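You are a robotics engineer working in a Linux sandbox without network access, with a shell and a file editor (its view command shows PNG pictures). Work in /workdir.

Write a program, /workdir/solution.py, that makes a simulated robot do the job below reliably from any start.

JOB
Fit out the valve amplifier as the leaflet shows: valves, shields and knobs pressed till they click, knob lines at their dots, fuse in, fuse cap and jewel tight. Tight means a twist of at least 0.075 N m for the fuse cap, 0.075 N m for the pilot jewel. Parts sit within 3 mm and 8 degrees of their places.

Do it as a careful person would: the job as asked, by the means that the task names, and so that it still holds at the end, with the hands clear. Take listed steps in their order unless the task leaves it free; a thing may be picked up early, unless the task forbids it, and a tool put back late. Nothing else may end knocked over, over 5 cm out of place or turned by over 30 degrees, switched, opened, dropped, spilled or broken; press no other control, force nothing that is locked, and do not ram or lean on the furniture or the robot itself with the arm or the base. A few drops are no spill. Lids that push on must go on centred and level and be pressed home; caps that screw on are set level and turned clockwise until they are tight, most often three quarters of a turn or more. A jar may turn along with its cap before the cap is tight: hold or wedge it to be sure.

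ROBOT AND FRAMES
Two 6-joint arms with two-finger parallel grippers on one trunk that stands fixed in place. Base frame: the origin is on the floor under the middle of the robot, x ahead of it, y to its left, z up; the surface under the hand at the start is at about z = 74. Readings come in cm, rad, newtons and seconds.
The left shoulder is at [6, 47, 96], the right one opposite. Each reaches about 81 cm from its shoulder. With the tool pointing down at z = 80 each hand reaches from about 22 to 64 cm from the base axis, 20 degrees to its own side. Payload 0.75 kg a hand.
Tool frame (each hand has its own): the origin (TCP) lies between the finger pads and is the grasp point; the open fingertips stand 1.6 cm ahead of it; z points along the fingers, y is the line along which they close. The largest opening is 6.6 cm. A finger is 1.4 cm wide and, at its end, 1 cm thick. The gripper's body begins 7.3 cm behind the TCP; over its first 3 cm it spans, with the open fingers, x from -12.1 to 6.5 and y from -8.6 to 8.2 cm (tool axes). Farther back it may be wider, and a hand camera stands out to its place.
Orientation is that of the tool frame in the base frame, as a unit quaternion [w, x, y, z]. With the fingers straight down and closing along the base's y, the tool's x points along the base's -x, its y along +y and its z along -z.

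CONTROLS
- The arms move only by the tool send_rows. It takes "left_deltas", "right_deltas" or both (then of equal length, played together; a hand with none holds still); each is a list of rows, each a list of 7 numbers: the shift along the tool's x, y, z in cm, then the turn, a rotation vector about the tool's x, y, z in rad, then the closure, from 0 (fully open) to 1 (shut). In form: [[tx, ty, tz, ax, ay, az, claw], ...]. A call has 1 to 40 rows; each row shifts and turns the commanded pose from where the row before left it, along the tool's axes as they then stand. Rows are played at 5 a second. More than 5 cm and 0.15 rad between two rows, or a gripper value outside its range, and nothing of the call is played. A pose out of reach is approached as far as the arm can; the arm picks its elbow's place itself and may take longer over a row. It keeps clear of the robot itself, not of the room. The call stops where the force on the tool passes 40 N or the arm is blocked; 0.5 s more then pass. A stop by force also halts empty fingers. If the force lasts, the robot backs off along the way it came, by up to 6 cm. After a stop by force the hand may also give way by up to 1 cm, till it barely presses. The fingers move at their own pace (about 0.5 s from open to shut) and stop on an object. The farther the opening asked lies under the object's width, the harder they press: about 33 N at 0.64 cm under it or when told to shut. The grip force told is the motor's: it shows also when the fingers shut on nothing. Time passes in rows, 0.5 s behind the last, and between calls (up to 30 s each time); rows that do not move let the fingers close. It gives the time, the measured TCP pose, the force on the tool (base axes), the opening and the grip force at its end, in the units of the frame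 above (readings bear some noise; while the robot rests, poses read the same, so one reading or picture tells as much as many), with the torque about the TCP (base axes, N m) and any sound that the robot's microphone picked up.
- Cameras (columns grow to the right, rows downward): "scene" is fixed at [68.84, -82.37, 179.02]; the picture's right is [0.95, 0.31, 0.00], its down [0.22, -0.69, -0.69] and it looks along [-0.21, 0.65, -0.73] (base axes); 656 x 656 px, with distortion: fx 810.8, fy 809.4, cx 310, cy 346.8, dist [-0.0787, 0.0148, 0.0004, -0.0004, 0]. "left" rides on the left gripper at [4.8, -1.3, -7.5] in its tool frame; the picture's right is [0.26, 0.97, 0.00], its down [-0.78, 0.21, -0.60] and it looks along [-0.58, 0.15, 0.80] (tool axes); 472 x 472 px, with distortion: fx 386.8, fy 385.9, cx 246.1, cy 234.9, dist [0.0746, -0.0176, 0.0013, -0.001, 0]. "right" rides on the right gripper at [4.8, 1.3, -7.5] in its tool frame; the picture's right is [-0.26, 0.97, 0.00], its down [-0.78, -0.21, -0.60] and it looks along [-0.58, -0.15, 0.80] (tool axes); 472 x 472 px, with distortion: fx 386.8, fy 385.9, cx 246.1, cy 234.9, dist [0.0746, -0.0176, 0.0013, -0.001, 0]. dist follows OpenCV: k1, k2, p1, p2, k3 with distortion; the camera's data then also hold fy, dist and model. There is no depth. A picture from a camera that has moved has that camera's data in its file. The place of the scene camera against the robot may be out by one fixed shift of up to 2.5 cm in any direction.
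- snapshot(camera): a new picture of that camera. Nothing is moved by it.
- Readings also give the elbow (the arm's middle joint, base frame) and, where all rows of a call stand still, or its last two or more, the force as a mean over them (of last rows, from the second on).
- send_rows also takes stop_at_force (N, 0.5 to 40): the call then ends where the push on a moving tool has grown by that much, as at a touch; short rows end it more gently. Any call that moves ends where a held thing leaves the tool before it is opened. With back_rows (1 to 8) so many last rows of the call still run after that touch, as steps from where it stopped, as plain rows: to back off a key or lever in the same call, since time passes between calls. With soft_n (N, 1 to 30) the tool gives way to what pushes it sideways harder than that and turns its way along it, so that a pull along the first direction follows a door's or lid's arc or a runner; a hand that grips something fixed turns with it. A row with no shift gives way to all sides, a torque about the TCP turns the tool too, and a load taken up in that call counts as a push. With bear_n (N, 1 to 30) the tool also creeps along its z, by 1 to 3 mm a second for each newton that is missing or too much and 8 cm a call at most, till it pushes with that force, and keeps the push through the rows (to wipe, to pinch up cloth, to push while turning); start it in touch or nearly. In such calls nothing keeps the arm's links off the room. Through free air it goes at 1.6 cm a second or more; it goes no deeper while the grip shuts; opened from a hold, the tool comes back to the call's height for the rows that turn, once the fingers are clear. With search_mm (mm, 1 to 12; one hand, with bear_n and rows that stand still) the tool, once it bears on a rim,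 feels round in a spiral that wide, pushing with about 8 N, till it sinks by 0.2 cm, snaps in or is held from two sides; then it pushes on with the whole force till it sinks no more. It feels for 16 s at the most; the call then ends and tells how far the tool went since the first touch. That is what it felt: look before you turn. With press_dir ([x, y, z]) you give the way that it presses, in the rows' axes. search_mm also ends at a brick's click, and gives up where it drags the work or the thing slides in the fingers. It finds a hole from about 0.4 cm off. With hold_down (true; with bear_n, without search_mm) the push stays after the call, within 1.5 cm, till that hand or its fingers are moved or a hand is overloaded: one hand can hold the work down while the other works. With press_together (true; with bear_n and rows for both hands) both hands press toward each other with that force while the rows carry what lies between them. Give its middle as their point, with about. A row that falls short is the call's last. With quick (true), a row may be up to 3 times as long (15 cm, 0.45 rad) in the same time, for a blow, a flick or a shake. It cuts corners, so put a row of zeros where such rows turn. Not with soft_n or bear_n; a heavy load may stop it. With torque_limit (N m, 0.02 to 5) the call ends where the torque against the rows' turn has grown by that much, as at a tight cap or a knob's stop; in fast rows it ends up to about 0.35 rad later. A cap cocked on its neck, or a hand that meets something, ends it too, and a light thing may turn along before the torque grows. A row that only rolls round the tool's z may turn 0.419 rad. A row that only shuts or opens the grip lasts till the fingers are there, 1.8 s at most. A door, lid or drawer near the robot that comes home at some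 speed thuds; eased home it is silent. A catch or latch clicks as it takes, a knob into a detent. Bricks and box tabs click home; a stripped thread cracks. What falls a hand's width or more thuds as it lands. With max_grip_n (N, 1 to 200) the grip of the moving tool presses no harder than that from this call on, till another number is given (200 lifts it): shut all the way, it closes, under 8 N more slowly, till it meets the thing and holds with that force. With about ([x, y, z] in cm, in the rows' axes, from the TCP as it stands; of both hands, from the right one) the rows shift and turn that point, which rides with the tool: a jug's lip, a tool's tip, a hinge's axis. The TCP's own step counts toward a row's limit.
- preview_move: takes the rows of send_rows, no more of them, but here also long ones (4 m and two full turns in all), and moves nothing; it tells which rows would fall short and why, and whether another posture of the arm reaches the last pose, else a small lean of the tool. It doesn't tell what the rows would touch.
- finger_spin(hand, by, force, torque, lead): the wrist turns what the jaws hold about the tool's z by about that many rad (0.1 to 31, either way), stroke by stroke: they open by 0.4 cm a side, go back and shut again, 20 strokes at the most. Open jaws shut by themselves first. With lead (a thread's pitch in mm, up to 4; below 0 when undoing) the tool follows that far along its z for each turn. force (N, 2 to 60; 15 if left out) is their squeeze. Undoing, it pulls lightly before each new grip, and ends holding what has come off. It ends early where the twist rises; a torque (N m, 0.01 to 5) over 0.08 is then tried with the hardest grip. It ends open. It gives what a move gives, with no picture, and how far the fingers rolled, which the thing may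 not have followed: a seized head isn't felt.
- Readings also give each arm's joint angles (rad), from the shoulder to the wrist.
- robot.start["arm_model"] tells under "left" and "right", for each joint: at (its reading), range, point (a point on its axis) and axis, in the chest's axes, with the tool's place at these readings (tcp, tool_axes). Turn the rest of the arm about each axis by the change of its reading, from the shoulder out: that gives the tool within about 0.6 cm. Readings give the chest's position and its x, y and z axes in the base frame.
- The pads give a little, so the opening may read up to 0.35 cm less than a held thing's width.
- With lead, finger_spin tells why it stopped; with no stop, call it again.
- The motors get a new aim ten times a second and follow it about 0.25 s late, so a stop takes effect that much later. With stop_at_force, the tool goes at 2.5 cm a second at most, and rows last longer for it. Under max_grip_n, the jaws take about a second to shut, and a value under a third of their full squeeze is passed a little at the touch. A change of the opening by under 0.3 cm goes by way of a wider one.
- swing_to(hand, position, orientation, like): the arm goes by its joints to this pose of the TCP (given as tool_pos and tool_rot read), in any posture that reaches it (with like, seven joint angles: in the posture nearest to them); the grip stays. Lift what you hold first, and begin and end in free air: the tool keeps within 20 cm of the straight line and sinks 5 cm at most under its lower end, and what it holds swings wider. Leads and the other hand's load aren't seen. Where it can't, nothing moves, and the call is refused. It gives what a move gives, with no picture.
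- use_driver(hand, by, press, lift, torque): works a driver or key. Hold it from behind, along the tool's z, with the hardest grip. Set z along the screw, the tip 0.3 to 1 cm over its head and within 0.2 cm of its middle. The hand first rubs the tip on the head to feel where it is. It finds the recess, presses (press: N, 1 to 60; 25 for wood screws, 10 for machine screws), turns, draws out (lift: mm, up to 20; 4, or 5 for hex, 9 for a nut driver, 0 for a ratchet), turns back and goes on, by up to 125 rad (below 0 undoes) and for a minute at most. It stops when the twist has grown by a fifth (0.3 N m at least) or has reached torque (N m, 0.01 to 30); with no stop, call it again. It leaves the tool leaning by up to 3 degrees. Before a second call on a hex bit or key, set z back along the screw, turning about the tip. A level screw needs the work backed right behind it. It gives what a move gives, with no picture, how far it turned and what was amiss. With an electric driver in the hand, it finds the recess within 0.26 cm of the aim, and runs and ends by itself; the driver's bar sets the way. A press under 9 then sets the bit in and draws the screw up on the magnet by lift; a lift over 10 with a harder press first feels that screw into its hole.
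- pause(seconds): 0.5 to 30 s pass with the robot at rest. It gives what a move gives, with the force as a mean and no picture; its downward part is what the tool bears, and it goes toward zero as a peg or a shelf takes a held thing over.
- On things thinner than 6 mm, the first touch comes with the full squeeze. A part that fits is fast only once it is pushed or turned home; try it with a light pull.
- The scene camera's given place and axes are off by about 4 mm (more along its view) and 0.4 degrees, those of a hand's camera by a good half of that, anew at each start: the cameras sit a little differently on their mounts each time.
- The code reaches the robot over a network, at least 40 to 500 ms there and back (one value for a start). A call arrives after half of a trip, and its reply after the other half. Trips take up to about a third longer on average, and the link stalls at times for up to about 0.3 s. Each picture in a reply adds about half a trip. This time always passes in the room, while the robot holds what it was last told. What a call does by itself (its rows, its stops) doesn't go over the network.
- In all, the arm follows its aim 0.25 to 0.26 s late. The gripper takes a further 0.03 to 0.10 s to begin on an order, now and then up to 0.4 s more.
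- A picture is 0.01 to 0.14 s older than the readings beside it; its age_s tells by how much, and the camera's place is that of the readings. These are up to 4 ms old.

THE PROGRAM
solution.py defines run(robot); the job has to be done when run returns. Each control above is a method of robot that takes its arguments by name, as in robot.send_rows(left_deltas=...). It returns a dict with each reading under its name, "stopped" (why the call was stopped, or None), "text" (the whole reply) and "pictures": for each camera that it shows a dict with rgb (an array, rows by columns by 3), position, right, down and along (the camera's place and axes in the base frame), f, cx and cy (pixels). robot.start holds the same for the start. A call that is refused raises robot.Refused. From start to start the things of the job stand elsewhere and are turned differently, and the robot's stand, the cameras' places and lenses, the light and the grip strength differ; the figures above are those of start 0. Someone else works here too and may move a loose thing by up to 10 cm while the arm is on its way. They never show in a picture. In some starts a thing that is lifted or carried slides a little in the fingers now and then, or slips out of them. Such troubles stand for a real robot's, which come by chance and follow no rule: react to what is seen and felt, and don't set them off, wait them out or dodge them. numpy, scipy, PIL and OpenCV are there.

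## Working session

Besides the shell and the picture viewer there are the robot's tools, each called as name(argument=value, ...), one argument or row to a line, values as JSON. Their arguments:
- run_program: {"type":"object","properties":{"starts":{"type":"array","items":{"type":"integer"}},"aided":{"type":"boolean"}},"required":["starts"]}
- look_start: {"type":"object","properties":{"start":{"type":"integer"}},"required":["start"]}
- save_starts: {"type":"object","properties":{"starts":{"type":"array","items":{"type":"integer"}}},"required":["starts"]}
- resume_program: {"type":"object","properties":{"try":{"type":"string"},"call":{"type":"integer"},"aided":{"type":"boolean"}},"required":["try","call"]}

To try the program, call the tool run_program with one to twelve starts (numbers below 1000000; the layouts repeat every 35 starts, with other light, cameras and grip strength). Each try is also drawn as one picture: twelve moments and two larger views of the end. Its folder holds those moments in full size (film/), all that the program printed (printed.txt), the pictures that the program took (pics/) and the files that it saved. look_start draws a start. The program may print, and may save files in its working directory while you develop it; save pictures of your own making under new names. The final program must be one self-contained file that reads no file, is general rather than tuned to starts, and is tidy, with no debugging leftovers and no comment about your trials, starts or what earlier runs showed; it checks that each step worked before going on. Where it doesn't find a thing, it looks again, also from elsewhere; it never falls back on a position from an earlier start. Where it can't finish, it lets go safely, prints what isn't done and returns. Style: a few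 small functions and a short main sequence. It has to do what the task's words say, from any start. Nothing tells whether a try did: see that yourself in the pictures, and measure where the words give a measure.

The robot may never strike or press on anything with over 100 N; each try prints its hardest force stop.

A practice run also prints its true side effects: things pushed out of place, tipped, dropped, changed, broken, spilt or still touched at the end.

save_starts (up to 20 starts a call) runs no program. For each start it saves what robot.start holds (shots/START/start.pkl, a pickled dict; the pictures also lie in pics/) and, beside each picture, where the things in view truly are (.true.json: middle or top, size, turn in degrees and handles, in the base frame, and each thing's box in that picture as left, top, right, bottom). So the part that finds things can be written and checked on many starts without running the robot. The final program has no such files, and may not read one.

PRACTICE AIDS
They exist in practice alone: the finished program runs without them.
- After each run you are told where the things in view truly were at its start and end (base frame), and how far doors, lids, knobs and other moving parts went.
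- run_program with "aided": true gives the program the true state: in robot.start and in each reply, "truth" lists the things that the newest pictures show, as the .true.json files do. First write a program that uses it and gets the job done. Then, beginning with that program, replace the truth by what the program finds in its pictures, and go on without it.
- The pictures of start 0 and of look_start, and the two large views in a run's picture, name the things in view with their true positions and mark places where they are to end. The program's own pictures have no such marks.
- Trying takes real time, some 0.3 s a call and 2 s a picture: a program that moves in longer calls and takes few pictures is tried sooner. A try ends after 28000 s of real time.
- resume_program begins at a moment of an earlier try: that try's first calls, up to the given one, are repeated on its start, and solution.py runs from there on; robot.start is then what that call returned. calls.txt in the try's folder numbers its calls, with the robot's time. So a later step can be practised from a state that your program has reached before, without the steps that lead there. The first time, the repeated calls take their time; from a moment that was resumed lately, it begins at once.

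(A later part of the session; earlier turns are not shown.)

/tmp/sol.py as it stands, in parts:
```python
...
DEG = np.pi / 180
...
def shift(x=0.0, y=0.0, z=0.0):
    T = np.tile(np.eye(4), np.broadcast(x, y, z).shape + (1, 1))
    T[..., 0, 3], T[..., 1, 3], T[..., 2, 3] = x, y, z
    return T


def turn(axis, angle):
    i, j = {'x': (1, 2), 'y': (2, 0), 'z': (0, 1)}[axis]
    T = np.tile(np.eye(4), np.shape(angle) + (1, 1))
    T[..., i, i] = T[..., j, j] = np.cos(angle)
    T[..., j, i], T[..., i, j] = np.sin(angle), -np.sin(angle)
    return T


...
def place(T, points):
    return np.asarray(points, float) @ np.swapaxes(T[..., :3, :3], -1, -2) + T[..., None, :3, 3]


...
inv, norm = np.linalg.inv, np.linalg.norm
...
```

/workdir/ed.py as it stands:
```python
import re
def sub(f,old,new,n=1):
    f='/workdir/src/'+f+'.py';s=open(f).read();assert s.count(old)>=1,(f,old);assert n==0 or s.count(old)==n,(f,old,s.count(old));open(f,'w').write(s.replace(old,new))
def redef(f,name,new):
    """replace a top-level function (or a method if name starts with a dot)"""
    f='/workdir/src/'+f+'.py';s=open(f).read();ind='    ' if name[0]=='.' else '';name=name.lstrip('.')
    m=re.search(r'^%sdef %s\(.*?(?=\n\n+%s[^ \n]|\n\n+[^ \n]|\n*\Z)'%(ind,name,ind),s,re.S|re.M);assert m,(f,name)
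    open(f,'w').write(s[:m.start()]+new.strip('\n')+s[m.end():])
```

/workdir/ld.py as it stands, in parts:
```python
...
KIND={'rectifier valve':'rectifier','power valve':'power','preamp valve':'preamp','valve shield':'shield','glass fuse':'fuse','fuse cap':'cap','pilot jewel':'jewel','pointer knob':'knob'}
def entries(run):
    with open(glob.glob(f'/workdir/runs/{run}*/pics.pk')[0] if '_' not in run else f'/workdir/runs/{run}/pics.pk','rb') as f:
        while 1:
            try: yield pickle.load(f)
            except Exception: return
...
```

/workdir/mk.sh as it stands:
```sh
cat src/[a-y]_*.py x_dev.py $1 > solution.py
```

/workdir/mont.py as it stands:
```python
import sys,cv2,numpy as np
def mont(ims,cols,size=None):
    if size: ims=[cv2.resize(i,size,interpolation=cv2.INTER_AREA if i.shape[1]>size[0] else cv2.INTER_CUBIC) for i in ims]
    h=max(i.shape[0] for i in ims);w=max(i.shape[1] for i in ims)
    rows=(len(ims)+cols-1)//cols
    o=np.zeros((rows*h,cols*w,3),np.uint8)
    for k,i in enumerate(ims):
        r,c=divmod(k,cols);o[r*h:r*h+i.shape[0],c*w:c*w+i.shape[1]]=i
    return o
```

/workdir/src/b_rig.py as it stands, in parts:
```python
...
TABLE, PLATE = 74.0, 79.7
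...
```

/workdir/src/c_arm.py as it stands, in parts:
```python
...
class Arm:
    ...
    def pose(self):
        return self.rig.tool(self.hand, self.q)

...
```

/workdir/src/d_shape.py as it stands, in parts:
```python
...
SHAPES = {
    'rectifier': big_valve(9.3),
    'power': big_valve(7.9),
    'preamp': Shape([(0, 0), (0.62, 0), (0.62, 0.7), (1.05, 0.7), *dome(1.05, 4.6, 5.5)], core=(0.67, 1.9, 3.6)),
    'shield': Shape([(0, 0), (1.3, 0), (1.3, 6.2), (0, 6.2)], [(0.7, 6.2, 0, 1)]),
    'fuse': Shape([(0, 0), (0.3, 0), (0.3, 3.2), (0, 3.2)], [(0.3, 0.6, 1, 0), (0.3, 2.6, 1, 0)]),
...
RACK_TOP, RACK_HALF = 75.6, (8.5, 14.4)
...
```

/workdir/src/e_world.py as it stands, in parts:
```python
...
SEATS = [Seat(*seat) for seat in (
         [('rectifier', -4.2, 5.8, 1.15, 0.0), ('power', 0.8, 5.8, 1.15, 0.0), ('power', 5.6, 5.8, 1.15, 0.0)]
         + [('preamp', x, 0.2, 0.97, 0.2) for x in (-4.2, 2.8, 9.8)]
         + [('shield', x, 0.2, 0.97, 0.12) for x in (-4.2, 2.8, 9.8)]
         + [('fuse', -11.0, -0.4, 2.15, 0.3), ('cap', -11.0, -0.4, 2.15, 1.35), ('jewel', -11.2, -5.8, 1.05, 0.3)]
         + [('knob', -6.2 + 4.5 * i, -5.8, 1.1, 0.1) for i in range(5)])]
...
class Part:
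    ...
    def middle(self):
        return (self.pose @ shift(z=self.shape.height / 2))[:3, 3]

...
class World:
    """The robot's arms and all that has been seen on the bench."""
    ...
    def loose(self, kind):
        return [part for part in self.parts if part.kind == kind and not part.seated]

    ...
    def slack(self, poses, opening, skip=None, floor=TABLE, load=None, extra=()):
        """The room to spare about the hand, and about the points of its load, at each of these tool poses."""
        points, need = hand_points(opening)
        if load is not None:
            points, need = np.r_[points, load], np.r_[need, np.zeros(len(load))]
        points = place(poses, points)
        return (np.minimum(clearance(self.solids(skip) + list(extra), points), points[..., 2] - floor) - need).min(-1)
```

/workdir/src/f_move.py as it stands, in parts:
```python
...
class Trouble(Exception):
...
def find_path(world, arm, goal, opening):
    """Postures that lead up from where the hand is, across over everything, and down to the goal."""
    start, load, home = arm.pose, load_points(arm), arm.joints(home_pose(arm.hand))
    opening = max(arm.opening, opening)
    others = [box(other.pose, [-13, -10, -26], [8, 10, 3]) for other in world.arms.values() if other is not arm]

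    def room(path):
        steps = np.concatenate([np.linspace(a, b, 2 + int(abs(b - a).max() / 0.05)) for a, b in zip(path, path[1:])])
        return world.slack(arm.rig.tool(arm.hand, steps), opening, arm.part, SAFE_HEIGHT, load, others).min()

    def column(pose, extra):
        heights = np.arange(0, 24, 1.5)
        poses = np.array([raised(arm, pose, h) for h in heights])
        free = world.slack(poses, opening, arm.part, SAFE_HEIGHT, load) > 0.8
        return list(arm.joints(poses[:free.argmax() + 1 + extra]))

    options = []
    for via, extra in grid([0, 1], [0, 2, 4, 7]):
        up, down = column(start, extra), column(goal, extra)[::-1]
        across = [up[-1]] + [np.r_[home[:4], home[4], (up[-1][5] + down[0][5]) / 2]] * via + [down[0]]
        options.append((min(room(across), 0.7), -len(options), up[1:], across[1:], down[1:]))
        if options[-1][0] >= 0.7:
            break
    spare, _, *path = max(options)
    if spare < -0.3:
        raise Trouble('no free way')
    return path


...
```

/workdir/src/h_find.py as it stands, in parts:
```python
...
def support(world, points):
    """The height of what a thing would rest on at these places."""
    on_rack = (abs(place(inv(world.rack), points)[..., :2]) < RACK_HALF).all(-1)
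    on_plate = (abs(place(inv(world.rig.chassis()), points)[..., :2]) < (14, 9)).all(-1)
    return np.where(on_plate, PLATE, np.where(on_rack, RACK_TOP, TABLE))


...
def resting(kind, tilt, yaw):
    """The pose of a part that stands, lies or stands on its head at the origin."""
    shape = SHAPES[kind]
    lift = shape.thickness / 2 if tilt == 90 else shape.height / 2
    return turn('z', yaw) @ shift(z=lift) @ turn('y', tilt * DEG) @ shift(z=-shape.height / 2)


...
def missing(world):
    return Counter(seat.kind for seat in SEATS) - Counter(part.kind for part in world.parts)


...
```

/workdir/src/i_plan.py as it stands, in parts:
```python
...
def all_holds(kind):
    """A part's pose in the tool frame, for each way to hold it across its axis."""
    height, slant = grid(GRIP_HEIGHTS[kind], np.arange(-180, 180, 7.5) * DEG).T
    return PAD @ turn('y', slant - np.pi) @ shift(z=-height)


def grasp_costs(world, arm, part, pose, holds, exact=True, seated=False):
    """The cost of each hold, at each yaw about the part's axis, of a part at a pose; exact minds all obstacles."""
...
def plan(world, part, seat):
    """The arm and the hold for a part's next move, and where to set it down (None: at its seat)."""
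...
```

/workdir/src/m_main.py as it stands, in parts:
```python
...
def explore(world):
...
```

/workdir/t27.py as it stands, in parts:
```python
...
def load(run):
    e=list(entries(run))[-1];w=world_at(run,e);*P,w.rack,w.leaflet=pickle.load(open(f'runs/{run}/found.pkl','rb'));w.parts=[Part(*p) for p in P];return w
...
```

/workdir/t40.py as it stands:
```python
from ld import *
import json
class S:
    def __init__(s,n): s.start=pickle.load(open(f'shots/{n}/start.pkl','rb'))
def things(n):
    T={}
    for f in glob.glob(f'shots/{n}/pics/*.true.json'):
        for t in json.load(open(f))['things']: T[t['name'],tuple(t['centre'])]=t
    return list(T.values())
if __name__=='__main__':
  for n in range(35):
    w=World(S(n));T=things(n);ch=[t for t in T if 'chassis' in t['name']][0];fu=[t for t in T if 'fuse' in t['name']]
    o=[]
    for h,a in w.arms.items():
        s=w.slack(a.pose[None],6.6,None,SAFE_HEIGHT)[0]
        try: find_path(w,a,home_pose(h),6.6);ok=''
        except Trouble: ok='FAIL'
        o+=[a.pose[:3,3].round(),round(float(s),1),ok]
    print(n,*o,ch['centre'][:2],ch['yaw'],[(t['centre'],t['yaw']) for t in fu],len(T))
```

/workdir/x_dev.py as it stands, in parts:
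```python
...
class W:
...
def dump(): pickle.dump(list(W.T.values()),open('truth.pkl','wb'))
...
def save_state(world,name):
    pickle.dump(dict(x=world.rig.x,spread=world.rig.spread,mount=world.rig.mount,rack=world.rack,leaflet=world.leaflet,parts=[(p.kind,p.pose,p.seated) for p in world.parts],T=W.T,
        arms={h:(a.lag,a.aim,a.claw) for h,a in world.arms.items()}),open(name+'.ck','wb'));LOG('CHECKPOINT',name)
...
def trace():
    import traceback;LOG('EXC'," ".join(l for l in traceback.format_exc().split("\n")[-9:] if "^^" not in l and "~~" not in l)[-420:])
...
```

View /workdir/v/z.png

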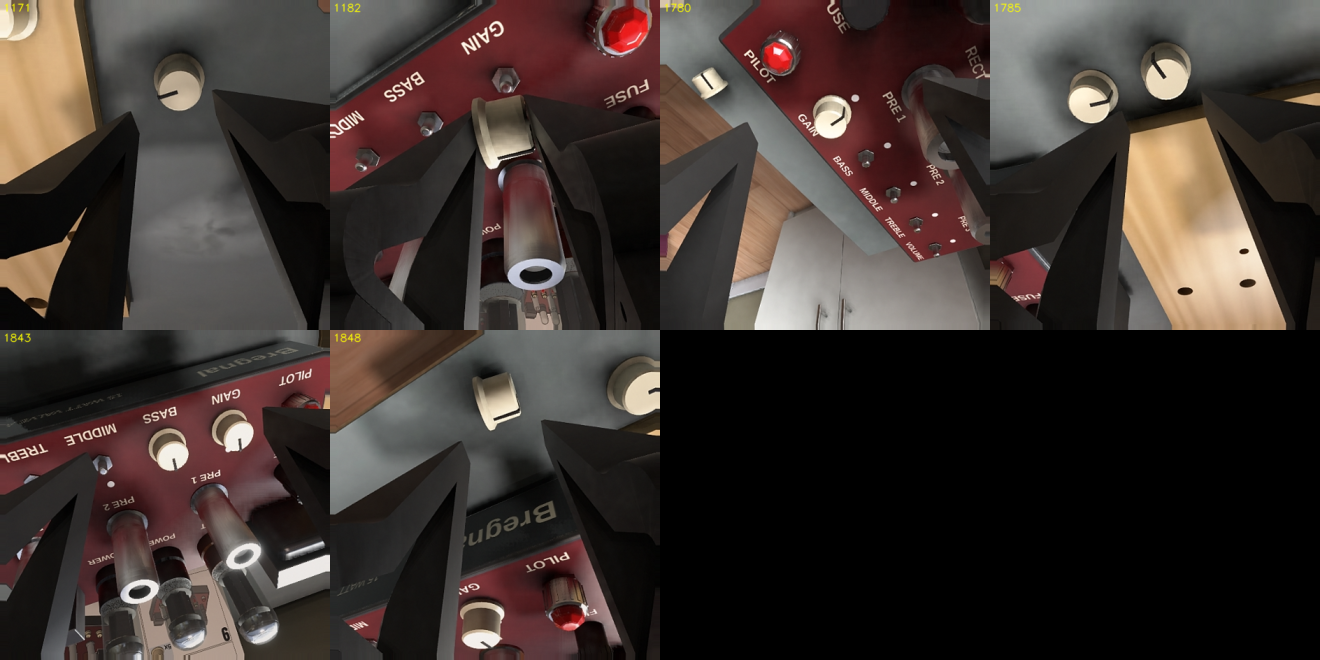

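```bash
cd /workdir && export OMP_NUM_THREADS=1 && cat > t41.py <<'E'
from t40 import *
def build(n):
    w=World(S(n));T=things(n);ch=[t for t in T if 'chassis' in t['name']][0];w.rig.x[24:]=*ch['centre'][:2],ch['yaw']*DEG
    F=sorted(glob.glob(f'runs/*_start{n}/found.pkl'))
    if F and n!=0:
        *P,w.rack,w.leaflet=pickle.load(open(F[-1],'rb'));w.parts=[Part(*p) for p in P]
        run=F[-1].split('/')[1];E=list(entries(run));w.rig.x[24:]=E[min(14,len(E)-1)]['x'][24:];return w
    fu=[t for t in T if 'fuse' in t['name']][0]
    w.rack=shift(*fu['centre'][:2],RACK_TOP)@turn('z',-45*DEG)@shift(0,2.4);w.leaflet=w.rack@shift(18,9.5,TABLE-RACK_TOP)
    for t in T:
        if t['name'] not in KIND: continue
        k=KIND[t['name']];c=np.array(t['centre']);h=SHAPES[k].height
        if 45<t['tilt']<135:
            y=max([t['yaw']+90,t['yaw']-90],key=lambda a:(c-w.rack[:3,3])[:2]@[np.cos(a*DEG),np.sin(a*DEG)]);p=shift(*c[:2],support(w,c[None])[0])@resting(k,90,y*DEG)
        else: p=shift(*c)@turn('y',t['tilt']*DEG)@shift(z=-h/2)
        w.parts.append(Part(k,p))
    w.parts+=[Part('cap',w.rack@shift(-5.65,-2.4)),Part('jewel',w.rack@shift(5.65,-7.2))]
    return w
logs=[]
def LOG(*a): logs.append(a)
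import ld;ld.LOG=LOG
def trial(n,thr=7):
    w=build(n);out=[];t0=time.time()
    for i,seat in enumerate(SEATS):
        if not w.loose(seat.kind): out.append('NONE'+seat.kind);continue
        ok=False
        P=sorted(w.loose(seat.kind),key=lambda p: min(grasp_costs(w,arm,p,p.pose,all_holds(p.kind)).min() for arm in w.arms.values()))
        for part in P:
            logs.clear();at=place(inv(w.rack),part.middle[None])[0].round()[:2];tl={1:'',0:'L',-1:'I'}[round(part.pose[2,2])]
            try:
                for k in range(5):
                    arm,hold,stop=plan(w,part,seat)
                    if k==0: first=logs[-1]
                    if stop is None: break
                    part.pose=stop
                ok=stop is None
            except Trouble: pass
            if ok: break
        if not ok: out.append('FAIL:%d%s%s%s'%(i,seat.kind[:3],tl,at))
        elif first[1]>thr: out.append('%d%s%s %s %s'%(i,seat.kind[:3],tl,first[1],first[2]))
        part.pose,part.seated=w.seat(seat),True
    print(n,'%.0fs'%(time.time()-t0),' | '.join(out),flush=True)
if __name__=='__main__':
    for n in (eval(sys.argv[1])): trial(n,float(sys.argv[2]) if len(sys.argv)>2 else 7)
E
(python t41.py 'range(0,35,2)' 12 > /tmp/a.txt 2>&1 &  python t41.py 'range(1,35,2)' 12 > /tmp/b.txt 2>&1; wait); sort -n /tmp/a.txt /tmp/b.txt
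```

```text
0 37s 
1 19s FAIL:16knoL[ -5. -16.]
2 16s 
3 35s 
4 18s FAIL:0rec[10. 20.] | FAIL:8shi[15.  7.]
5 26s FAIL:0recL[ 8. 22.]
6 21s 
7 20s FAIL:0recL[ 9. 21.]
8 17s FAIL:2pow[ 8. 25.]
9 32s FAIL:2pow[-0. 12.] | FAIL:11jew[ 6. -7.] | FAIL:16kno[ -6. -12.]
10 37s 0recL 13.7 l-105/4.6L>l-90/4.6L>l52/7.3
11 23s FAIL:2pow[10. 26.] | FAIL:16knoI[ -4. -18.]
12 20s FAIL:0recL[ 6. 21.]
13 27s 
14 20s FAIL:0recL[ 6. 22.] | 13knoL 12.6 r-90/1.1L>r-45/1.1 | 15knoL 17.1 r-112/1.1L>l-90/1.1L>r-45/1.1 | FAIL:16knoI[ 12. -13.]
15 37s FAIL:0recL[16. 14.]
16 27s FAIL:0recL[10. 22.] | 2powL 12.9 l-90/4.3L>l52/5.2>r38/6.1
17 32s FAIL:2powL[ 4. 21.] | FAIL:5pre[14.  8.] | 16knoL 13.5 l-90/1.1L>r-45/1.1
18 24s 
19 32s 
20 11s FAIL:0rec[13. 10.] | FAIL:2powL[ 2. 21.] | FAIL:16knoI[  5. -19.]
21 31s FAIL:11jew[ 6. -7.] | FAIL:16knoL[ -5. -16.]
22 29s 
23 31s FAIL:2powL[-10.  22.] | FAIL:16knoL[ -4. -17.]
24 21s FAIL:2pow[ 8. 18.] | FAIL:16kno[-0. -7.]
25 23s FAIL:16knoI[  7. -19.]
26 19s FAIL:11jew[ 6. -7.]
27 15s 15knoL 13.7 r-75/1.1L>r-45/1.1 | FAIL:16knoI[  1. -19.]
28 18s FAIL:0rec[14. 22.] | FAIL:16knoI[-12. -15.]
29 27s FAIL:2powL[-3. 21.]
30 21s 
31 23s FAIL:0recL[ 9. 23.] | 2powL 13.4 l-105/4.3L>r60/6.1
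32 31s 14knoL 19.5 r-90/1.1L>r60/1.1L>r-45/1.1
33 23s FAIL:16knoL[-10. -15.]
34 28s FAIL:2pow[10. 26.] | 14knoL 12.3 r-90/1.1L>r-45/1.1
```

```bash
cd /workdir && export OMP_NUM_THREADS=1 && python - <<'E'
from ed import *
sub('f_move',"""    if spare < -0.3:
""","""    if spare < min(0.0, room([arm.q, arm.q])) - 0.3 and (spare < -0.3 or True):
""") if 0 else None
sub('f_move',"""    if spare < -0.3:
""","""    if spare < min(0.0, world.slack(start, opening, arm.part, TABLE)) - 0.3:
""")
E
cat > e17.py <<'E'
def run(robot):
    robot=W(robot);W.world=world=World(robot)
    try:
        explore(world);LOG('found',dict(missing(world)),[(p.kind[:3],round(float(p.score),2)) for p in world.parts[-4:]]);save_state(world,'s')
        pickle.dump([(p.kind,p.pose) for p in world.parts]+[world.rack,world.leaflet],open('found.pkl','wb'))
    except Exception: trace()
    finally: dump()
E
python t40.py | sed -n 4p; sh mk.sh e17.py
```

```text
3 [ 40.  35. 111.] -3.1  [35. -7. 98.] 2.1  [56.3, -4.1] -46.0 [([39.6, 18.1, 76.0], -45.0)] 16
```

run_program(
  starts=[3,5,6,8,9,10,12,13,15,17,18,19],
  aided=true,
)

```text
start 3: the program ran to its end; ended at 141 s after 62 calls; force stops 0; side effects: none; picture: runs/033_start3/film.png
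truly, at the start (base frame, cm): amplifier chassis middle [56.3, -4.1, 79.7], turned -46.0 degrees; glass fuse middle [39.6, 18.1, 76.0], turned -45.0 degrees; rectifier valve middle [57.3, 20.2, 78.6], turned 118.0 degrees; power valve middle [45.8, 32.2, 78.4], turned -45.0 degrees; power valve middle [49.8, 28.3, 78.4], turned -45.0 degrees; preamp valve middle [42.1, 36.2, 76.7], turned 114.0 degrees; valve shield middle [42.4, 28.8, 78.7], turned -45.0 degrees; preamp valve middle [43.0, 21.5, 77.6], turned -45.0 degrees; valve shield middle [46.4, 24.9, 78.7], turned -45.0 degrees; preamp valve middle [47.0, 17.5, 77.6], turned -45.0 degrees; valve shield middle [50.3, 20.9, 78.7], turned -45.0 degrees; pointer knob middle [25.7, 19.0, 74.8], turned 127.0 degrees; pointer knob middle [32.7, 9.0, 76.4], turned 101.0 degrees; pointer knob middle [30.5, 1.0, 74.8], turned 6.0 degrees; pointer knob middle [27.4, 23.1, 74.8], turned -8.0 degrees; pointer knob middle [36.2, 14.7, 76.4], turned -45.0 degrees
truly, at the end (base frame, cm): amplifier chassis middle [56.3, -4.1, 79.7], turned -46.0 degrees; glass fuse middle [39.6, 18.1, 76.0], turned -45.0 degrees; rectifier valve middle [57.3, 20.2, 78.6], turned 118.0 degrees; power valve middle [45.8, 32.2, 78.4], turned -45.0 degrees; power valve middle [49.8, 28.3, 78.4], turned -45.0 degrees; preamp valve middle [42.1, 36.2, 76.7], turned 114.0 degrees; valve shield middle [42.4, 28.8, 78.7], turned -45.0 degrees; preamp valve middle [43.0, 21.5, 77.6], turned -45.0 degrees; valve shield middle [46.4, 24.9, 78.7], turned -45.0 degrees; preamp valve middle [47.0, 17.5, 77.6], turned -45.0 degrees; valve shield middle [50.3, 20.9, 78.7], turned -45.0 degrees; pointer knob middle [25.7, 19.0, 74.8], turned 127.0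 degrees; pointer knob middle [32.7, 9.0, 76.4], turned 101.0 degrees; pointer knob middle [30.5, 1.0, 74.8], turned 6.0 degrees; pointer knob middle [27.4, 23.1, 74.8], turned -8.0 degrees; pointer knob middle [36.2, 14.7, 76.4], turned -45.0 degrees

start 5: the program ran to its end; ended at 122 s after 51 calls; force stops 0; side effects: none; picture: runs/033_start5/film.png
truly, at the start (base frame, cm): amplifier chassis middle [61.0, -13.7, 79.7], turned -47.0 degrees; glass fuse middle [43.1, 7.5, 76.0], turned -45.0 degrees; rectifier valve middle [65.6, 19.3, 75.6], turned -41.0 degrees; power valve middle [53.5, 27.7, 77.9], turned 51.0 degrees; power valve middle [53.3, 17.7, 78.4], turned -45.0 degrees; preamp valve middle [42.6, 14.8, 77.6], turned -45.0 degrees; valve shield middle [42.3, 23.9, 77.1], turned 122.0 degrees; preamp valve middle [46.5, 10.9, 77.6], turned -45.0 degrees; valve shield middle [49.9, 14.3, 78.7], turned -45.0 degrees; preamp valve middle [50.5, 6.9, 77.6], turned -45.0 degrees; valve shield middle [53.9, 10.3, 78.7], turned -45.0 degrees; pointer knob middle [32.4, 4.7, 76.4], turned -45.0 degrees; pointer knob middle [32.9, -4.2, 74.8], turned 168.0 degrees; pointer knob middle [38.9, -7.3, 74.8], turned 176.0 degrees; pointer knob middle [35.8, 8.1, 76.4], turned -45.0 degrees; pointer knob middle [39.7, 4.1, 76.4], turned -45.0 degrees
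truly, at the end (base frame, cm): amplifier chassis middle [61.0, -13.7, 79.7], turned -47.0 degrees; glass fuse middle [43.1, 7.5, 76.0], turned -45.0 degrees; rectifier valve middle [65.6, 19.3, 75.6], turned -41.0 degrees; power valve middle [53.5, 27.7, 77.9], turned 51.0 degrees; power valve middle [53.3, 17.7, 78.4], turned -45.0 degrees; preamp valve middle [42.6, 14.8, 77.6], turned -45.0 degrees; valve shield middle [42.3, 23.9, 77.1], turned 122.0 degrees; preamp valve middle [46.5, 10.9, 77.6], turned -45.0 degrees; valve shield middle [49.9, 14.3, 78.7], turned -45.0 degrees; preamp valve middle [50.5, 6.9, 77.6], turned -45.0 degrees; valve shield middle [53.9, 10.3, 78.7], turned -45.0 degrees; pointer knob middle [32.4, 4.7, 76.4], turned -45.0 degrees; pointer knob middle [32.9, -4.2, 74.8], turned 168.0 degrees; pointer knob middle [38.9, -7.3, 74.8], turned 176.0 degrees; pointer knob middle [35.8, 8.1, 76.4], turned -45.0 degrees; pointer knob middle [39.7, 4.1, 76.4], turned -45.0 degrees

start 6: the program ran to its end; ended at 101 s after 46 calls; force stops 0; side effects: none; picture: runs/033_start6/film.png
truly, at the start (base frame, cm): amplifier chassis middle [64.1, -15.1, 79.7], turned -47.0 degrees; glass fuse middle [46.7, 4.0, 76.0], turned -45.0 degrees; rectifier valve middle [60.8, 10.2, 79.1], turned -45.0 degrees; power valve middle [46.3, 22.0, 77.9], turned -48.0 degrees; power valve middle [56.9, 14.1, 78.4], turned -45.0 degrees; preamp valve middle [41.2, 16.5, 76.7], turned 34.0 degrees; valve shield middle [49.5, 14.7, 78.7], turned -45.0 degrees; preamp valve middle [50.1, 7.4, 77.6], turned -45.0 degrees; valve shield middle [53.5, 10.7, 78.7], turned -45.0 degrees; preamp valve middle [54.0, 3.4, 77.6],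 turned -45.0 degrees; valve shield middle [57.4, 6.8, 78.7], turned -45.0 degrees; pointer knob middle [32.7, -7.4, 74.8], turned 159.0 degrees; pointer knob middle [39.9, -2.8, 76.4], turned -45.0 degrees; pointer knob middle [41.7, -9.8, 74.8], turned 56.0 degrees; pointer knob middle [33.3, 9.4, 74.8], turned -106.0 degrees; pointer knob middle [43.3, 0.6, 76.4], turned -45.0 degrees
truly, at the end (base frame, cm): amplifier chassis middle [64.1, -15.1, 79.7], turned -47.0 degrees; glass fuse middle [46.7, 4.0, 76.0], turned -45.0 degrees; rectifier valve middle [60.8, 10.2, 79.1], turned -45.0 degrees; power valve middle [46.3, 22.0, 77.9], turned -48.0 degrees; power valve middle [56.9, 14.1, 78.4], turned -45.0 degrees; preamp valve middle [41.2, 16.5, 76.7], turned 34.0 degrees; valve shield middle [49.5, 14.7, 78.7], turned -45.0 degrees; preamp valve middle [50.1, 7.4, 77.6], turned -45.0 degrees; valve shield middle [53.5, 10.7, 78.7], turned -45.0 degrees; preamp valve middle [54.0, 3.4, 77.6], turned -45.0 degrees; valve shield middle [57.4, 6.8, 78.7], turned -45.0 degrees; pointer knob middle [32.7, -7.4, 74.8], turned 159.0 degrees; pointer knob middle [39.9, -2.8, 76.4], turned -45.0 degrees; pointer knob middle [41.7, -9.8, 74.8], turned 56.0 degrees; pointer knob middle [33.3, 9.4, 74.8], turned -106.0 degrees; pointer knob middle [43.3, 0.6, 76.4], turned -45.0 degrees

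start 8: the program ran to its end; ended at 123 s after 50 calls; force stops 0; side effects: none; picture: runs/033_start8/film.png
truly, at the start (base frame, cm): amplifier chassis middle [59.4, -21.9, 79.7], turned -44.0 degrees; glass fuse middle [43.1, 0.4, 76.0], turned -45.0 degrees; rectifier valve middle [65.1, 8.4, 78.6], turned -120.0 degrees; power valve middle [49.4, 14.6, 78.4], turned -45.0 degrees; power valve middle [68.2, 14.5, 77.9], turned 3.0 degrees; preamp valve middle [42.6, 7.8, 77.6], turned -45.0 degrees; valve shield middle [46.0, 11.2, 78.7], turned -45.0 degrees; preamp valve middle [46.5, 3.8, 77.6], turned -45.0 degrees; valve shield middle [49.9, 7.2, 78.7], turned -45.0 degrees; preamp valve middle [50.5, -0.1, 77.6], turned -45.0 degrees; valve shield middle [53.9, 3.3, 78.7], turned -45.0 degrees; pointer knob middle [30.1, 3.8, 74.8], turned -176.0 degrees; pointer knob middle [34.0, -10.3, 74.8], turned -172.0 degrees; pointer knob middle [37.2, -14.4, 74.8], turned -78.0 degrees; pointer knob middle [35.8, 1.0, 76.4], turned -45.0 degrees; pointer knob middle [39.7, -3.0, 76.4], turned -45.0 degrees
truly, at the end (base frame, cm): amplifier chassis middle [59.4, -21.9, 79.7], turned -44.0 degrees; glass fuse middle [43.1, 0.4, 76.0], turned -45.0 degrees; rectifier valve middle [65.1, 8.4, 78.6], turned -120.0 degrees; power valve middle [49.4, 14.6, 78.4], turned -45.0 degrees; power valve middle [68.2, 14.5, 77.9], turned 3.0 degrees; preamp valve middle [42.6, 7.8, 77.6], turned -45.0 degrees; valve shield middle [46.0, 11.2, 78.7], turned -45.0 degrees; preamp valve middle [46.5, 3.8, 77.6], turned -45.0 degrees; valve shield middle [49.9, 7.2, 78.7], turned -45.0 degrees; preamp valve middle [50.5, -0.1, 77.6], turned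 -45.0 degrees; valve shield middle [53.9, 3.3, 78.7], turned -45.0 degrees; pointer knob middle [30.1, 3.8, 74.8], turned -176.0 degrees; pointer knob middle [34.0, -10.3, 74.8], turned -172.0 degrees; pointer knob middle [37.2, -14.4, 74.8], turned -78.0 degrees; pointer knob middle [35.8, 1.0, 76.4], turned -45.0 degrees; pointer knob middle [39.7, -3.0, 76.4], turned -45.0 degrees

start 9: the program ran to its end; ended at 116 s after 49 calls; force stops 0; side effects: none; picture: runs/033_start9/film.png
truly, at the start (base frame, cm): amplifier chassis middle [63.7, -8.4, 79.7], turned -46.0 degrees; glass fuse middle [46.7, 11.0, 76.0], turned -45.0 degrees; rectifier valve middle [60.8, 17.3, 79.1], turned -45.0 degrees; power valve middle [43.5, 28.0, 77.9], turned -123.0 degrees; power valve middle [56.9, 21.2, 78.4], turned -45.0 degrees; preamp valve middle [37.6, 26.7, 76.7], turned 21.0 degrees; valve shield middle [49.5, 21.8, 78.7], turned -45.0 degrees; preamp valve middle [50.1, 14.4, 77.6], turned -45.0 degrees; valve shield middle [53.5, 17.8, 78.7], turned -45.0 degrees; preamp valve middle [54.0, 10.5, 77.6], turned -45.0 degrees; valve shield middle [57.4, 13.9, 78.7], turned -45.0 degrees; pointer knob middle [35.9, 8.2, 76.4], turned -45.0 degrees; pointer knob middle [39.0, 3.2, 76.4], turned -29.0 degrees; pointer knob middle [34.6, -3.3, 74.8], turned 88.0 degrees; pointer knob middle [34.7, 14.9, 74.8], turned 128.0 degrees; pointer knob middle [43.3, 7.6, 76.4], turned -45.0 degrees
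truly, at the end (base frame, cm): amplifier chassis middle [63.7, -8.4, 79.7], turned -46.0 degrees; glass fuse middle [46.7, 11.0, 76.0], turned -45.0 degrees; rectifier valve middle [60.8, 17.3, 79.1], turned -45.0 degrees; power valve middle [43.5, 28.0, 77.9], turned -123.0 degrees; power valve middle [56.9, 21.2, 78.4], turned -45.0 degrees; preamp valve middle [37.6, 26.7, 76.7], turned 21.0 degrees; valve shield middle [49.5, 21.8, 78.7], turned -45.0 degrees; preamp valve middle [50.1, 14.4, 77.6], turned -45.0 degrees; valve shield middle [53.5, 17.8, 78.7], turned -45.0 degrees; preamp valve middle [54.0, 10.5, 77.6], turned -45.0 degrees; valve shield middle [57.4, 13.9, 78.7], turned -45.0 degrees; pointer knob middle [35.9, 8.2, 76.4], turned -45.0 degrees; pointer knob middle [39.0, 3.2, 76.4], turned -29.0 degrees; pointer knob middle [34.6, -3.3, 74.8], turned 88.0 degrees; pointer knob middle [34.7, 14.9, 74.8], turned 128.0 degrees; pointer knob middle [43.3, 7.6, 76.4], turned -45.0 degrees

start 10: the program ran to its end; ended at 113 s after 49 calls; force stops 0; side effects: none; picture: runs/033_start10/film.png
truly, at the start (base frame, cm): amplifier chassis middle [55.0, -11.1, 79.7], turned -53.0 degrees; glass fuse middle [39.6, 11.0, 76.0], turned -45.0 degrees; rectifier valve middle [61.7, 23.2, 75.5], turned -41.0 degrees; power valve middle [45.8, 25.2, 78.4], turned -45.0 degrees; power valve middle [49.8, 21.2, 78.4], turned -45.0 degrees; preamp valve middle [39.0, 18.4, 77.6], turned -45.0 degrees; valve shield middle [42.4, 21.8, 78.7], turned -45.0 degrees; preamp valve middle [43.0, 14.4, 77.6], turned -45.0 degrees; valve shield middle [46.4, 17.8, 78.7], turned -45.0 degrees; preamp valve middle [47.0, 10.5,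 77.6], turned -45.0 degrees; valve shield middle [60.0, 8.9, 77.1], turned 111.0 degrees; pointer knob middle [28.9, 8.2, 76.4], turned -45.0 degrees; pointer knob middle [32.8, 4.2, 76.4], turned -45.0 degrees; pointer knob middle [36.8, 0.3, 76.4], turned -45.0 degrees; pointer knob middle [32.2, 11.6, 76.4], turned -45.0 degrees; pointer knob middle [36.2, 7.6, 76.4], turned -45.0 degrees
truly, at the end (base frame, cm): amplifier chassis middle [55.0, -11.1, 79.7], turned -53.0 degrees; glass fuse middle [39.6, 11.0, 76.0], turned -45.0 degrees; rectifier valve middle [61.7, 23.2, 75.5], turned -41.0 degrees; power valve middle [45.8, 25.2, 78.4], turned -45.0 degrees; power valve middle [49.8, 21.2, 78.4], turned -45.0 degrees; preamp valve middle [39.0, 18.4, 77.6], turned -45.0 degrees; valve shield middle [42.4, 21.8, 78.7], turned -45.0 degrees; preamp valve middle [43.0, 14.4, 77.6], turned -45.0 degrees; valve shield middle [46.4, 17.8, 78.7], turned -45.0 degrees; preamp valve middle [47.0, 10.5, 77.6], turned -45.0 degrees; valve shield middle [60.0, 8.9, 77.1], turned 111.0 degrees; pointer knob middle [28.9, 8.2, 76.4], turned -45.0 degrees; pointer knob middle [32.8, 4.2, 76.4], turned -45.0 degrees; pointer knob middle [36.8, 0.3, 76.4], turned -45.0 degrees; pointer knob middle [32.2, 11.6, 76.4], turned -45.0 degrees; pointer knob middle [36.2, 7.6, 76.4], turned -45.0 degrees

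start 12: the program ran to its end; ended at 128 s after 50 calls; force stops 0; side effects: none; picture: runs/033_start12/film.png
truly, at the start (base frame, cm): amplifier chassis middle [62.7, -16.1, 79.7], turned -43.0 degrees; glass fuse middle [46.7, 4.0, 76.0], turned -45.0 degrees; rectifier valve middle [67.6, 16.6, 75.5], turned -50.0 degrees; power valve middle [48.2, 24.5, 77.9], turned 106.0 degrees; power valve middle [56.9, 14.1, 78.4], turned -45.0 degrees; preamp valve middle [40.5, 19.5, 76.7], turned -16.0 degrees; valve shield middle [49.5, 14.7, 78.7], turned -45.0 degrees; preamp valve middle [50.1, 7.4, 77.6], turned -45.0 degrees; valve shield middle [53.5, 10.7, 78.7], turned -45.0 degrees; preamp valve middle [54.0, 3.4, 77.6], turned -45.0 degrees; valve shield middle [57.4, 6.8, 78.7], turned -45.0 degrees; pointer knob middle [34.3, -6.2, 74.8], turned 12.0 degrees; pointer knob middle [39.9, -2.8, 76.4], turned -45.0 degrees; pointer knob middle [41.9, -14.8, 74.8], turned 10.0 degrees; pointer knob middle [33.7, 6.7, 74.8], turned -86.0 degrees; pointer knob middle [43.3, 0.6, 76.4], turned -45.0 degrees
truly, at the end (base frame, cm): amplifier chassis middle [62.7, -16.1, 79.7], turned -43.0 degrees; glass fuse middle [46.7, 4.0, 76.0], turned -45.0 degrees; rectifier valve middle [67.6, 16.6, 75.5], turned -50.0 degrees; power valve middle [48.2, 24.5, 77.9], turned 106.0 degrees; power valve middle [56.9, 14.1, 78.4], turned -45.0 degrees; preamp valve middle [40.5, 19.5, 76.7], turned -16.0 degrees; valve shield middle [49.5, 14.7, 78.7], turned -45.0 degrees; preamp valve middle [50.1, 7.4, 77.6], turned -45.0 degrees; valve shield middle [53.5, 10.7, 78.7], turned -45.0 degrees; preamp valve middle [54.0, 3.4, 77.6],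 turned -45.0 degrees; valve shield middle [57.4, 6.8, 78.7], turned -45.0 degrees; pointer knob middle [34.3, -6.2, 74.8], turned 12.0 degrees; pointer knob middle [39.9, -2.8, 76.4], turned -45.0 degrees; pointer knob middle [41.9, -14.8, 74.8], turned 10.0 degrees; pointer knob middle [33.7, 6.7, 74.8], turned -86.0 degrees; pointer knob middle [43.3, 0.6, 76.4], turned -45.0 degrees

start 13: the program ran to its end; ended at 120 s after 50 calls; force stops 0; side effects: none; picture: runs/033_start13/film.png
truly, at the start (base frame, cm): amplifier chassis middle [55.3, -18.2, 79.7], turned -45.0 degrees; glass fuse middle [39.6, 4.0, 76.0], turned -45.0 degrees; rectifier valve middle [62.6, 5.2, 78.6], turned 153.0 degrees; power valve middle [52.5, 22.4, 77.9], turned -90.0 degrees; power valve middle [49.8, 14.1, 78.4], turned -45.0 degrees; preamp valve middle [39.0, 11.3, 77.6], turned -45.0 degrees; valve shield middle [42.4, 14.7, 78.7], turned -45.0 degrees; preamp valve middle [43.0, 7.4, 77.6], turned -45.0 degrees; valve shield middle [46.4, 10.7, 78.7], turned -45.0 degrees; preamp valve middle [47.0, 3.4, 77.6], turned -45.0 degrees; valve shield middle [55.0, 0.3, 77.1], turned -149.0 degrees; pointer knob middle [28.8, 1.1, 76.4], turned -45.0 degrees; pointer knob middle [32.8, -2.8, 76.4], turned -45.0 degrees; pointer knob middle [35.5, -9.1, 76.4], turned -163.0 degrees; pointer knob middle [32.2, 4.5, 76.4], turned -45.0 degrees; pointer knob middle [36.2, 0.6, 76.4], turned -45.0 degrees
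truly, at the end (base frame, cm): amplifier chassis middle [55.3, -18.2, 79.7], turned -45.0 degrees; glass fuse middle [39.6, 4.0, 76.0], turned -45.0 degrees; rectifier valve middle [62.6, 5.2, 78.6], turned 153.0 degrees; power valve middle [52.5, 22.4, 77.9], turned -90.0 degrees; power valve middle [49.8, 14.1, 78.4], turned -45.0 degrees; preamp valve middle [39.0, 11.3, 77.6], turned -45.0 degrees; valve shield middle [42.4, 14.7, 78.7], turned -45.0 degrees; preamp valve middle [43.0, 7.4, 77.6], turned -45.0 degrees; valve shield middle [46.4, 10.7, 78.7], turned -45.0 degrees; preamp valve middle [47.0, 3.4, 77.6], turned -45.0 degrees; valve shield middle [55.0, 0.3, 77.1], turned -149.0 degrees; pointer knob middle [28.8, 1.1, 76.4], turned -45.0 degrees; pointer knob middle [32.8, -2.8, 76.4], turned -45.0 degrees; pointer knob middle [35.5, -9.1, 76.4], turned -163.0 degrees; pointer knob middle [32.2, 4.5, 76.4], turned -45.0 degrees; pointer knob middle [36.2, 0.6, 76.4], turned -45.0 degrees

start 15: the program ran to its end; ended at 131 s after 57 calls; force stops 0; side effects: none; picture: runs/033_start15/film.png
truly, at the start (base frame, cm): amplifier chassis middle [54.7, -11.8, 79.7], turned -39.0 degrees; glass fuse middle [39.6, 11.0, 76.0], turned -45.0 degrees; rectifier valve middle [62.7, 11.4, 75.7], turned 46.0 degrees; power valve middle [39.5, 31.3, 77.9], turned 9.0 degrees; power valve middle [67.4, 21.9, 77.9], turned 117.0 degrees; preamp valve middle [35.1, 24.5, 76.7], turned 102.0 degrees; valve shield middle [42.4, 21.8, 78.7], turned -45.0 degrees; preamp valve middle [43.0, 14.4, 77.6], turned -45.0 degrees; valve shield middle [46.4, 17.8, 78.7], turned -45.0 degrees; preamp valve middle [46.9, 10.5, 77.6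], turned -45.0 degrees; valve shield middle [50.3, 13.9, 78.7], turned -45.0 degrees; pointer knob middle [25.9, 8.3, 76.4], turned 130.0 degrees; pointer knob middle [28.3, 0.7, 74.8], turned -120.0 degrees; pointer knob middle [36.8, 0.3, 76.4], turned -45.0 degrees; pointer knob middle [32.2, 11.6, 76.4], turned -45.0 degrees; pointer knob middle [36.2, 7.6, 76.4], turned -45.0 degrees
truly, at the end (base frame, cm): amplifier chassis middle [54.7, -11.8, 79.7], turned -39.0 degrees; glass fuse middle [39.6, 11.0, 76.0], turned -45.0 degrees; rectifier valve middle [62.7, 11.4, 75.7], turned 46.0 degrees; power valve middle [39.5, 31.3, 77.9], turned 9.0 degrees; power valve middle [67.4, 21.9, 77.9], turned 117.0 degrees; preamp valve middle [35.1, 24.5, 76.7], turned 102.0 degrees; valve shield middle [42.4, 21.8, 78.7], turned -45.0 degrees; preamp valve middle [43.0, 14.4, 77.6], turned -45.0 degrees; valve shield middle [46.4, 17.8, 78.7], turned -45.0 degrees; preamp valve middle [46.9, 10.5, 77.6], turned -45.0 degrees; valve shield middle [50.3, 13.9, 78.7], turned -45.0 degrees; pointer knob middle [25.9, 8.3, 76.4], turned 130.0 degrees; pointer knob middle [28.3, 0.7, 74.8], turned -120.0 degrees; pointer knob middle [36.8, 0.3, 76.4], turned -45.0 degrees; pointer knob middle [32.2, 11.6, 76.4], turned -45.0 degrees; pointer knob middle [36.2, 7.6, 76.4], turned -45.0 degrees

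start 17: the program ran to its end; ended at 117 s after 48 calls; force stops 0; side effects: none; picture: runs/033_start17/film.png
truly, at the start (base frame, cm): amplifier chassis middle [58.3, -13.1, 79.7], turned -45.0 degrees; glass fuse middle [43.1, 7.5, 76.0], turned -45.0 degrees; rectifier valve middle [65.2, 12.4, 78.6], turned 169.0 degrees; power valve middle [56.0, 24.4, 77.9], turned -6.0 degrees; power valve middle [62.9, 21.2, 75.6], turned 142.0 degrees; preamp valve middle [42.6, 14.8, 77.6], turned -45.0 degrees; valve shield middle [46.0, 18.2, 78.7], turned -45.0 degrees; preamp valve middle [46.5, 10.9, 77.6], turned -45.0 degrees; valve shield middle [49.9, 14.3, 78.7], turned -45.0 degrees; preamp valve middle [60.1, 5.2, 76.7], turned -38.0 degrees; valve shield middle [53.9, 10.3, 78.7], turned -45.0 degrees; pointer knob middle [29.2, 7.6, 75.0], turned -138.0 degrees; pointer knob middle [36.4, -4.7, 74.8], turned -85.0 degrees; pointer knob middle [40.3, -3.3, 76.4], turned -45.0 degrees; pointer knob middle [35.8, 8.1, 76.4], turned -45.0 degrees; pointer knob middle [39.7, 4.1, 76.4], turned -45.0 degrees
truly, at the end (base frame, cm): amplifier chassis middle [58.3, -13.1, 79.7], turned -45.0 degrees; glass fuse middle [43.1, 7.5, 76.0], turned -45.0 degrees; rectifier valve middle [65.2, 12.4, 78.6], turned 169.0 degrees; power valve middle [56.0, 24.4, 77.9], turned -6.0 degrees; power valve middle [62.9, 21.2, 75.6], turned 142.0 degrees; preamp valve middle [42.6, 14.8, 77.6], turned -45.0 degrees; valve shield middle [46.0, 18.2, 78.7], turned -45.0 degrees; preamp valve middle [46.5, 10.9, 77.6], turned -45.0 degrees; valve shield middle [49.9, 14.3, 78.7], turned -45.0 degrees; preamp valve middle [60.1, 5.2, 76.7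], turned -38.0 degrees; valve shield middle [53.9, 10.3, 78.7], turned -45.0 degrees; pointer knob middle [29.2, 7.6, 75.0], turned -138.0 degrees; pointer knob middle [36.4, -4.7, 74.8], turned -85.0 degrees; pointer knob middle [40.3, -3.3, 76.4], turned -45.0 degrees; pointer knob middle [35.8, 8.1, 76.4], turned -45.0 degrees; pointer knob middle [39.7, 4.1, 76.4], turned -45.0 degrees

start 18: the program ran to its end; ended at 147 s after 59 calls; force stops 0; side effects: none; picture: runs/033_start18/film.png
truly, at the start (base frame, cm): amplifier chassis middle [61.8, -19.0, 79.7], turned -50.0 degrees; glass fuse middle [46.7, 4.0, 76.0], turned -45.0 degrees; rectifier valve middle [60.8, 10.2, 79.1], turned -45.0 degrees; power valve middle [52.9, 18.1, 78.4], turned -45.0 degrees; power valve middle [56.9, 14.1, 78.4], turned -45.0 degrees; preamp valve middle [34.5, 17.3, 76.7], turned 127.0 degrees; valve shield middle [43.2, 21.3, 77.1], turned 94.0 degrees; preamp valve middle [50.1, 7.4, 77.6], turned -45.0 degrees; valve shield middle [53.5, 10.7, 78.7], turned -45.0 degrees; preamp valve middle [54.0, 3.4, 77.6], turned -45.0 degrees; valve shield middle [57.4, 6.8, 78.7], turned -45.0 degrees; pointer knob middle [35.9, 1.1, 76.4], turned -45.0 degrees; pointer knob middle [32.6, -7.1, 74.8], turned 6.0 degrees; pointer knob middle [39.1, -8.4, 74.8], turned -140.0 degrees; pointer knob middle [39.3, 4.5, 76.4], turned -45.0 degrees; pointer knob middle [43.3, 0.6, 76.4], turned -45.0 degrees
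truly, at the end (base frame, cm): amplifier chassis middle [61.8, -19.0, 79.7], turned -50.0 degrees; glass fuse middle [46.7, 4.0, 76.0], turned -45.0 degrees; rectifier valve middle [60.8, 10.2, 79.1], turned -45.0 degrees; power valve middle [52.9, 18.1, 78.4], turned -45.0 degrees; power valve middle [56.9, 14.1, 78.4], turned -45.0 degrees; preamp valve middle [34.5, 17.3, 76.7], turned 127.0 degrees; valve shield middle [43.2, 21.3, 77.1], turned 94.0 degrees; preamp valve middle [50.1, 7.4, 77.6], turned -45.0 degrees; valve shield middle [53.5, 10.7, 78.7], turned -45.0 degrees; preamp valve middle [54.0, 3.4, 77.6], turned -45.0 degrees; valve shield middle [57.4, 6.8, 78.7], turned -45.0 degrees; pointer knob middle [35.9, 1.1, 76.4], turned -45.0 degrees; pointer knob middle [32.6, -7.1, 74.8], turned 6.0 degrees; pointer knob middle [39.1, -8.4, 74.8], turned -140.0 degrees; pointer knob middle [39.3, 4.5, 76.4], turned -45.0 degrees; pointer knob middle [43.3, 0.6, 76.4], turned -45.0 degrees

start 19: the program ran to its end; ended at 140 s after 51 calls; force stops 0; side effects: none; picture: runs/033_start19/film.png
truly, at the start (base frame, cm): amplifier chassis middle [53.2, -19.0, 79.7], turned -49.0 degrees; glass fuse middle [39.6, 4.0, 76.0], turned -45.0 degrees; rectifier valve middle [62.1, 9.1, 78.6], turned -162.0 degrees; power valve middle [44.9, 28.6, 75.6], turned 8.0 degrees; power valve middle [49.8, 14.1, 78.4], turned -45.0 degrees; preamp valve middle [39.0, 11.3, 77.6], turned -45.0 degrees; valve shield middle [42.4, 14.7, 78.7], turned -45.0 degrees; preamp valve middle [43.0, 7.4, 77.6], turned -45.0 degrees; valve shield middle [46.4, 10.7, 78.7], turned -45.0 degrees; preamp valve middle [47.0, 3.4, 77.6], turned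 -45.0 degrees; valve shield middle [50.3, 6.8, 78.7], turned -45.0 degrees; pointer knob middle [25.4, 5.0, 74.8], turned 143.0 degrees; pointer knob middle [30.4, -6.8, 74.8], turned -126.0 degrees; pointer knob middle [36.8, -6.8, 76.4], turned -45.0 degrees; pointer knob middle [32.2, 4.5, 76.4], turned -45.0 degrees; pointer knob middle [36.2, 0.6, 76.4], turned -45.0 degrees
truly, at the end (base frame, cm): amplifier chassis middle [53.2, -19.0, 79.7], turned -49.0 degrees; glass fuse middle [39.6, 4.0, 76.0], turned -45.0 degrees; rectifier valve middle [62.1, 9.1, 78.6], turned -162.0 degrees; power valve middle [44.9, 28.6, 75.6], turned 8.0 degrees; power valve middle [49.8, 14.1, 78.4], turned -45.0 degrees; preamp valve middle [39.0, 11.3, 77.6], turned -45.0 degrees; valve shield middle [42.4, 14.7, 78.7], turned -45.0 degrees; preamp valve middle [43.0, 7.4, 77.6], turned -45.0 degrees; valve shield middle [46.4, 10.7, 78.7], turned -45.0 degrees; preamp valve middle [47.0, 3.4, 77.6], turned -45.0 degrees; valve shield middle [50.3, 6.8, 78.7], turned -45.0 degrees; pointer knob middle [25.4, 5.0, 74.8], turned 143.0 degrees; pointer knob middle [30.4, -6.8, 74.8], turned -126.0 degrees; pointer knob middle [36.8, -6.8, 76.4], turned -45.0 degrees; pointer knob middle [32.2, 4.5, 76.4], turned -45.0 degrees; pointer knob middle [36.2, 0.6, 76.4], turned -45.0 degrees
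```

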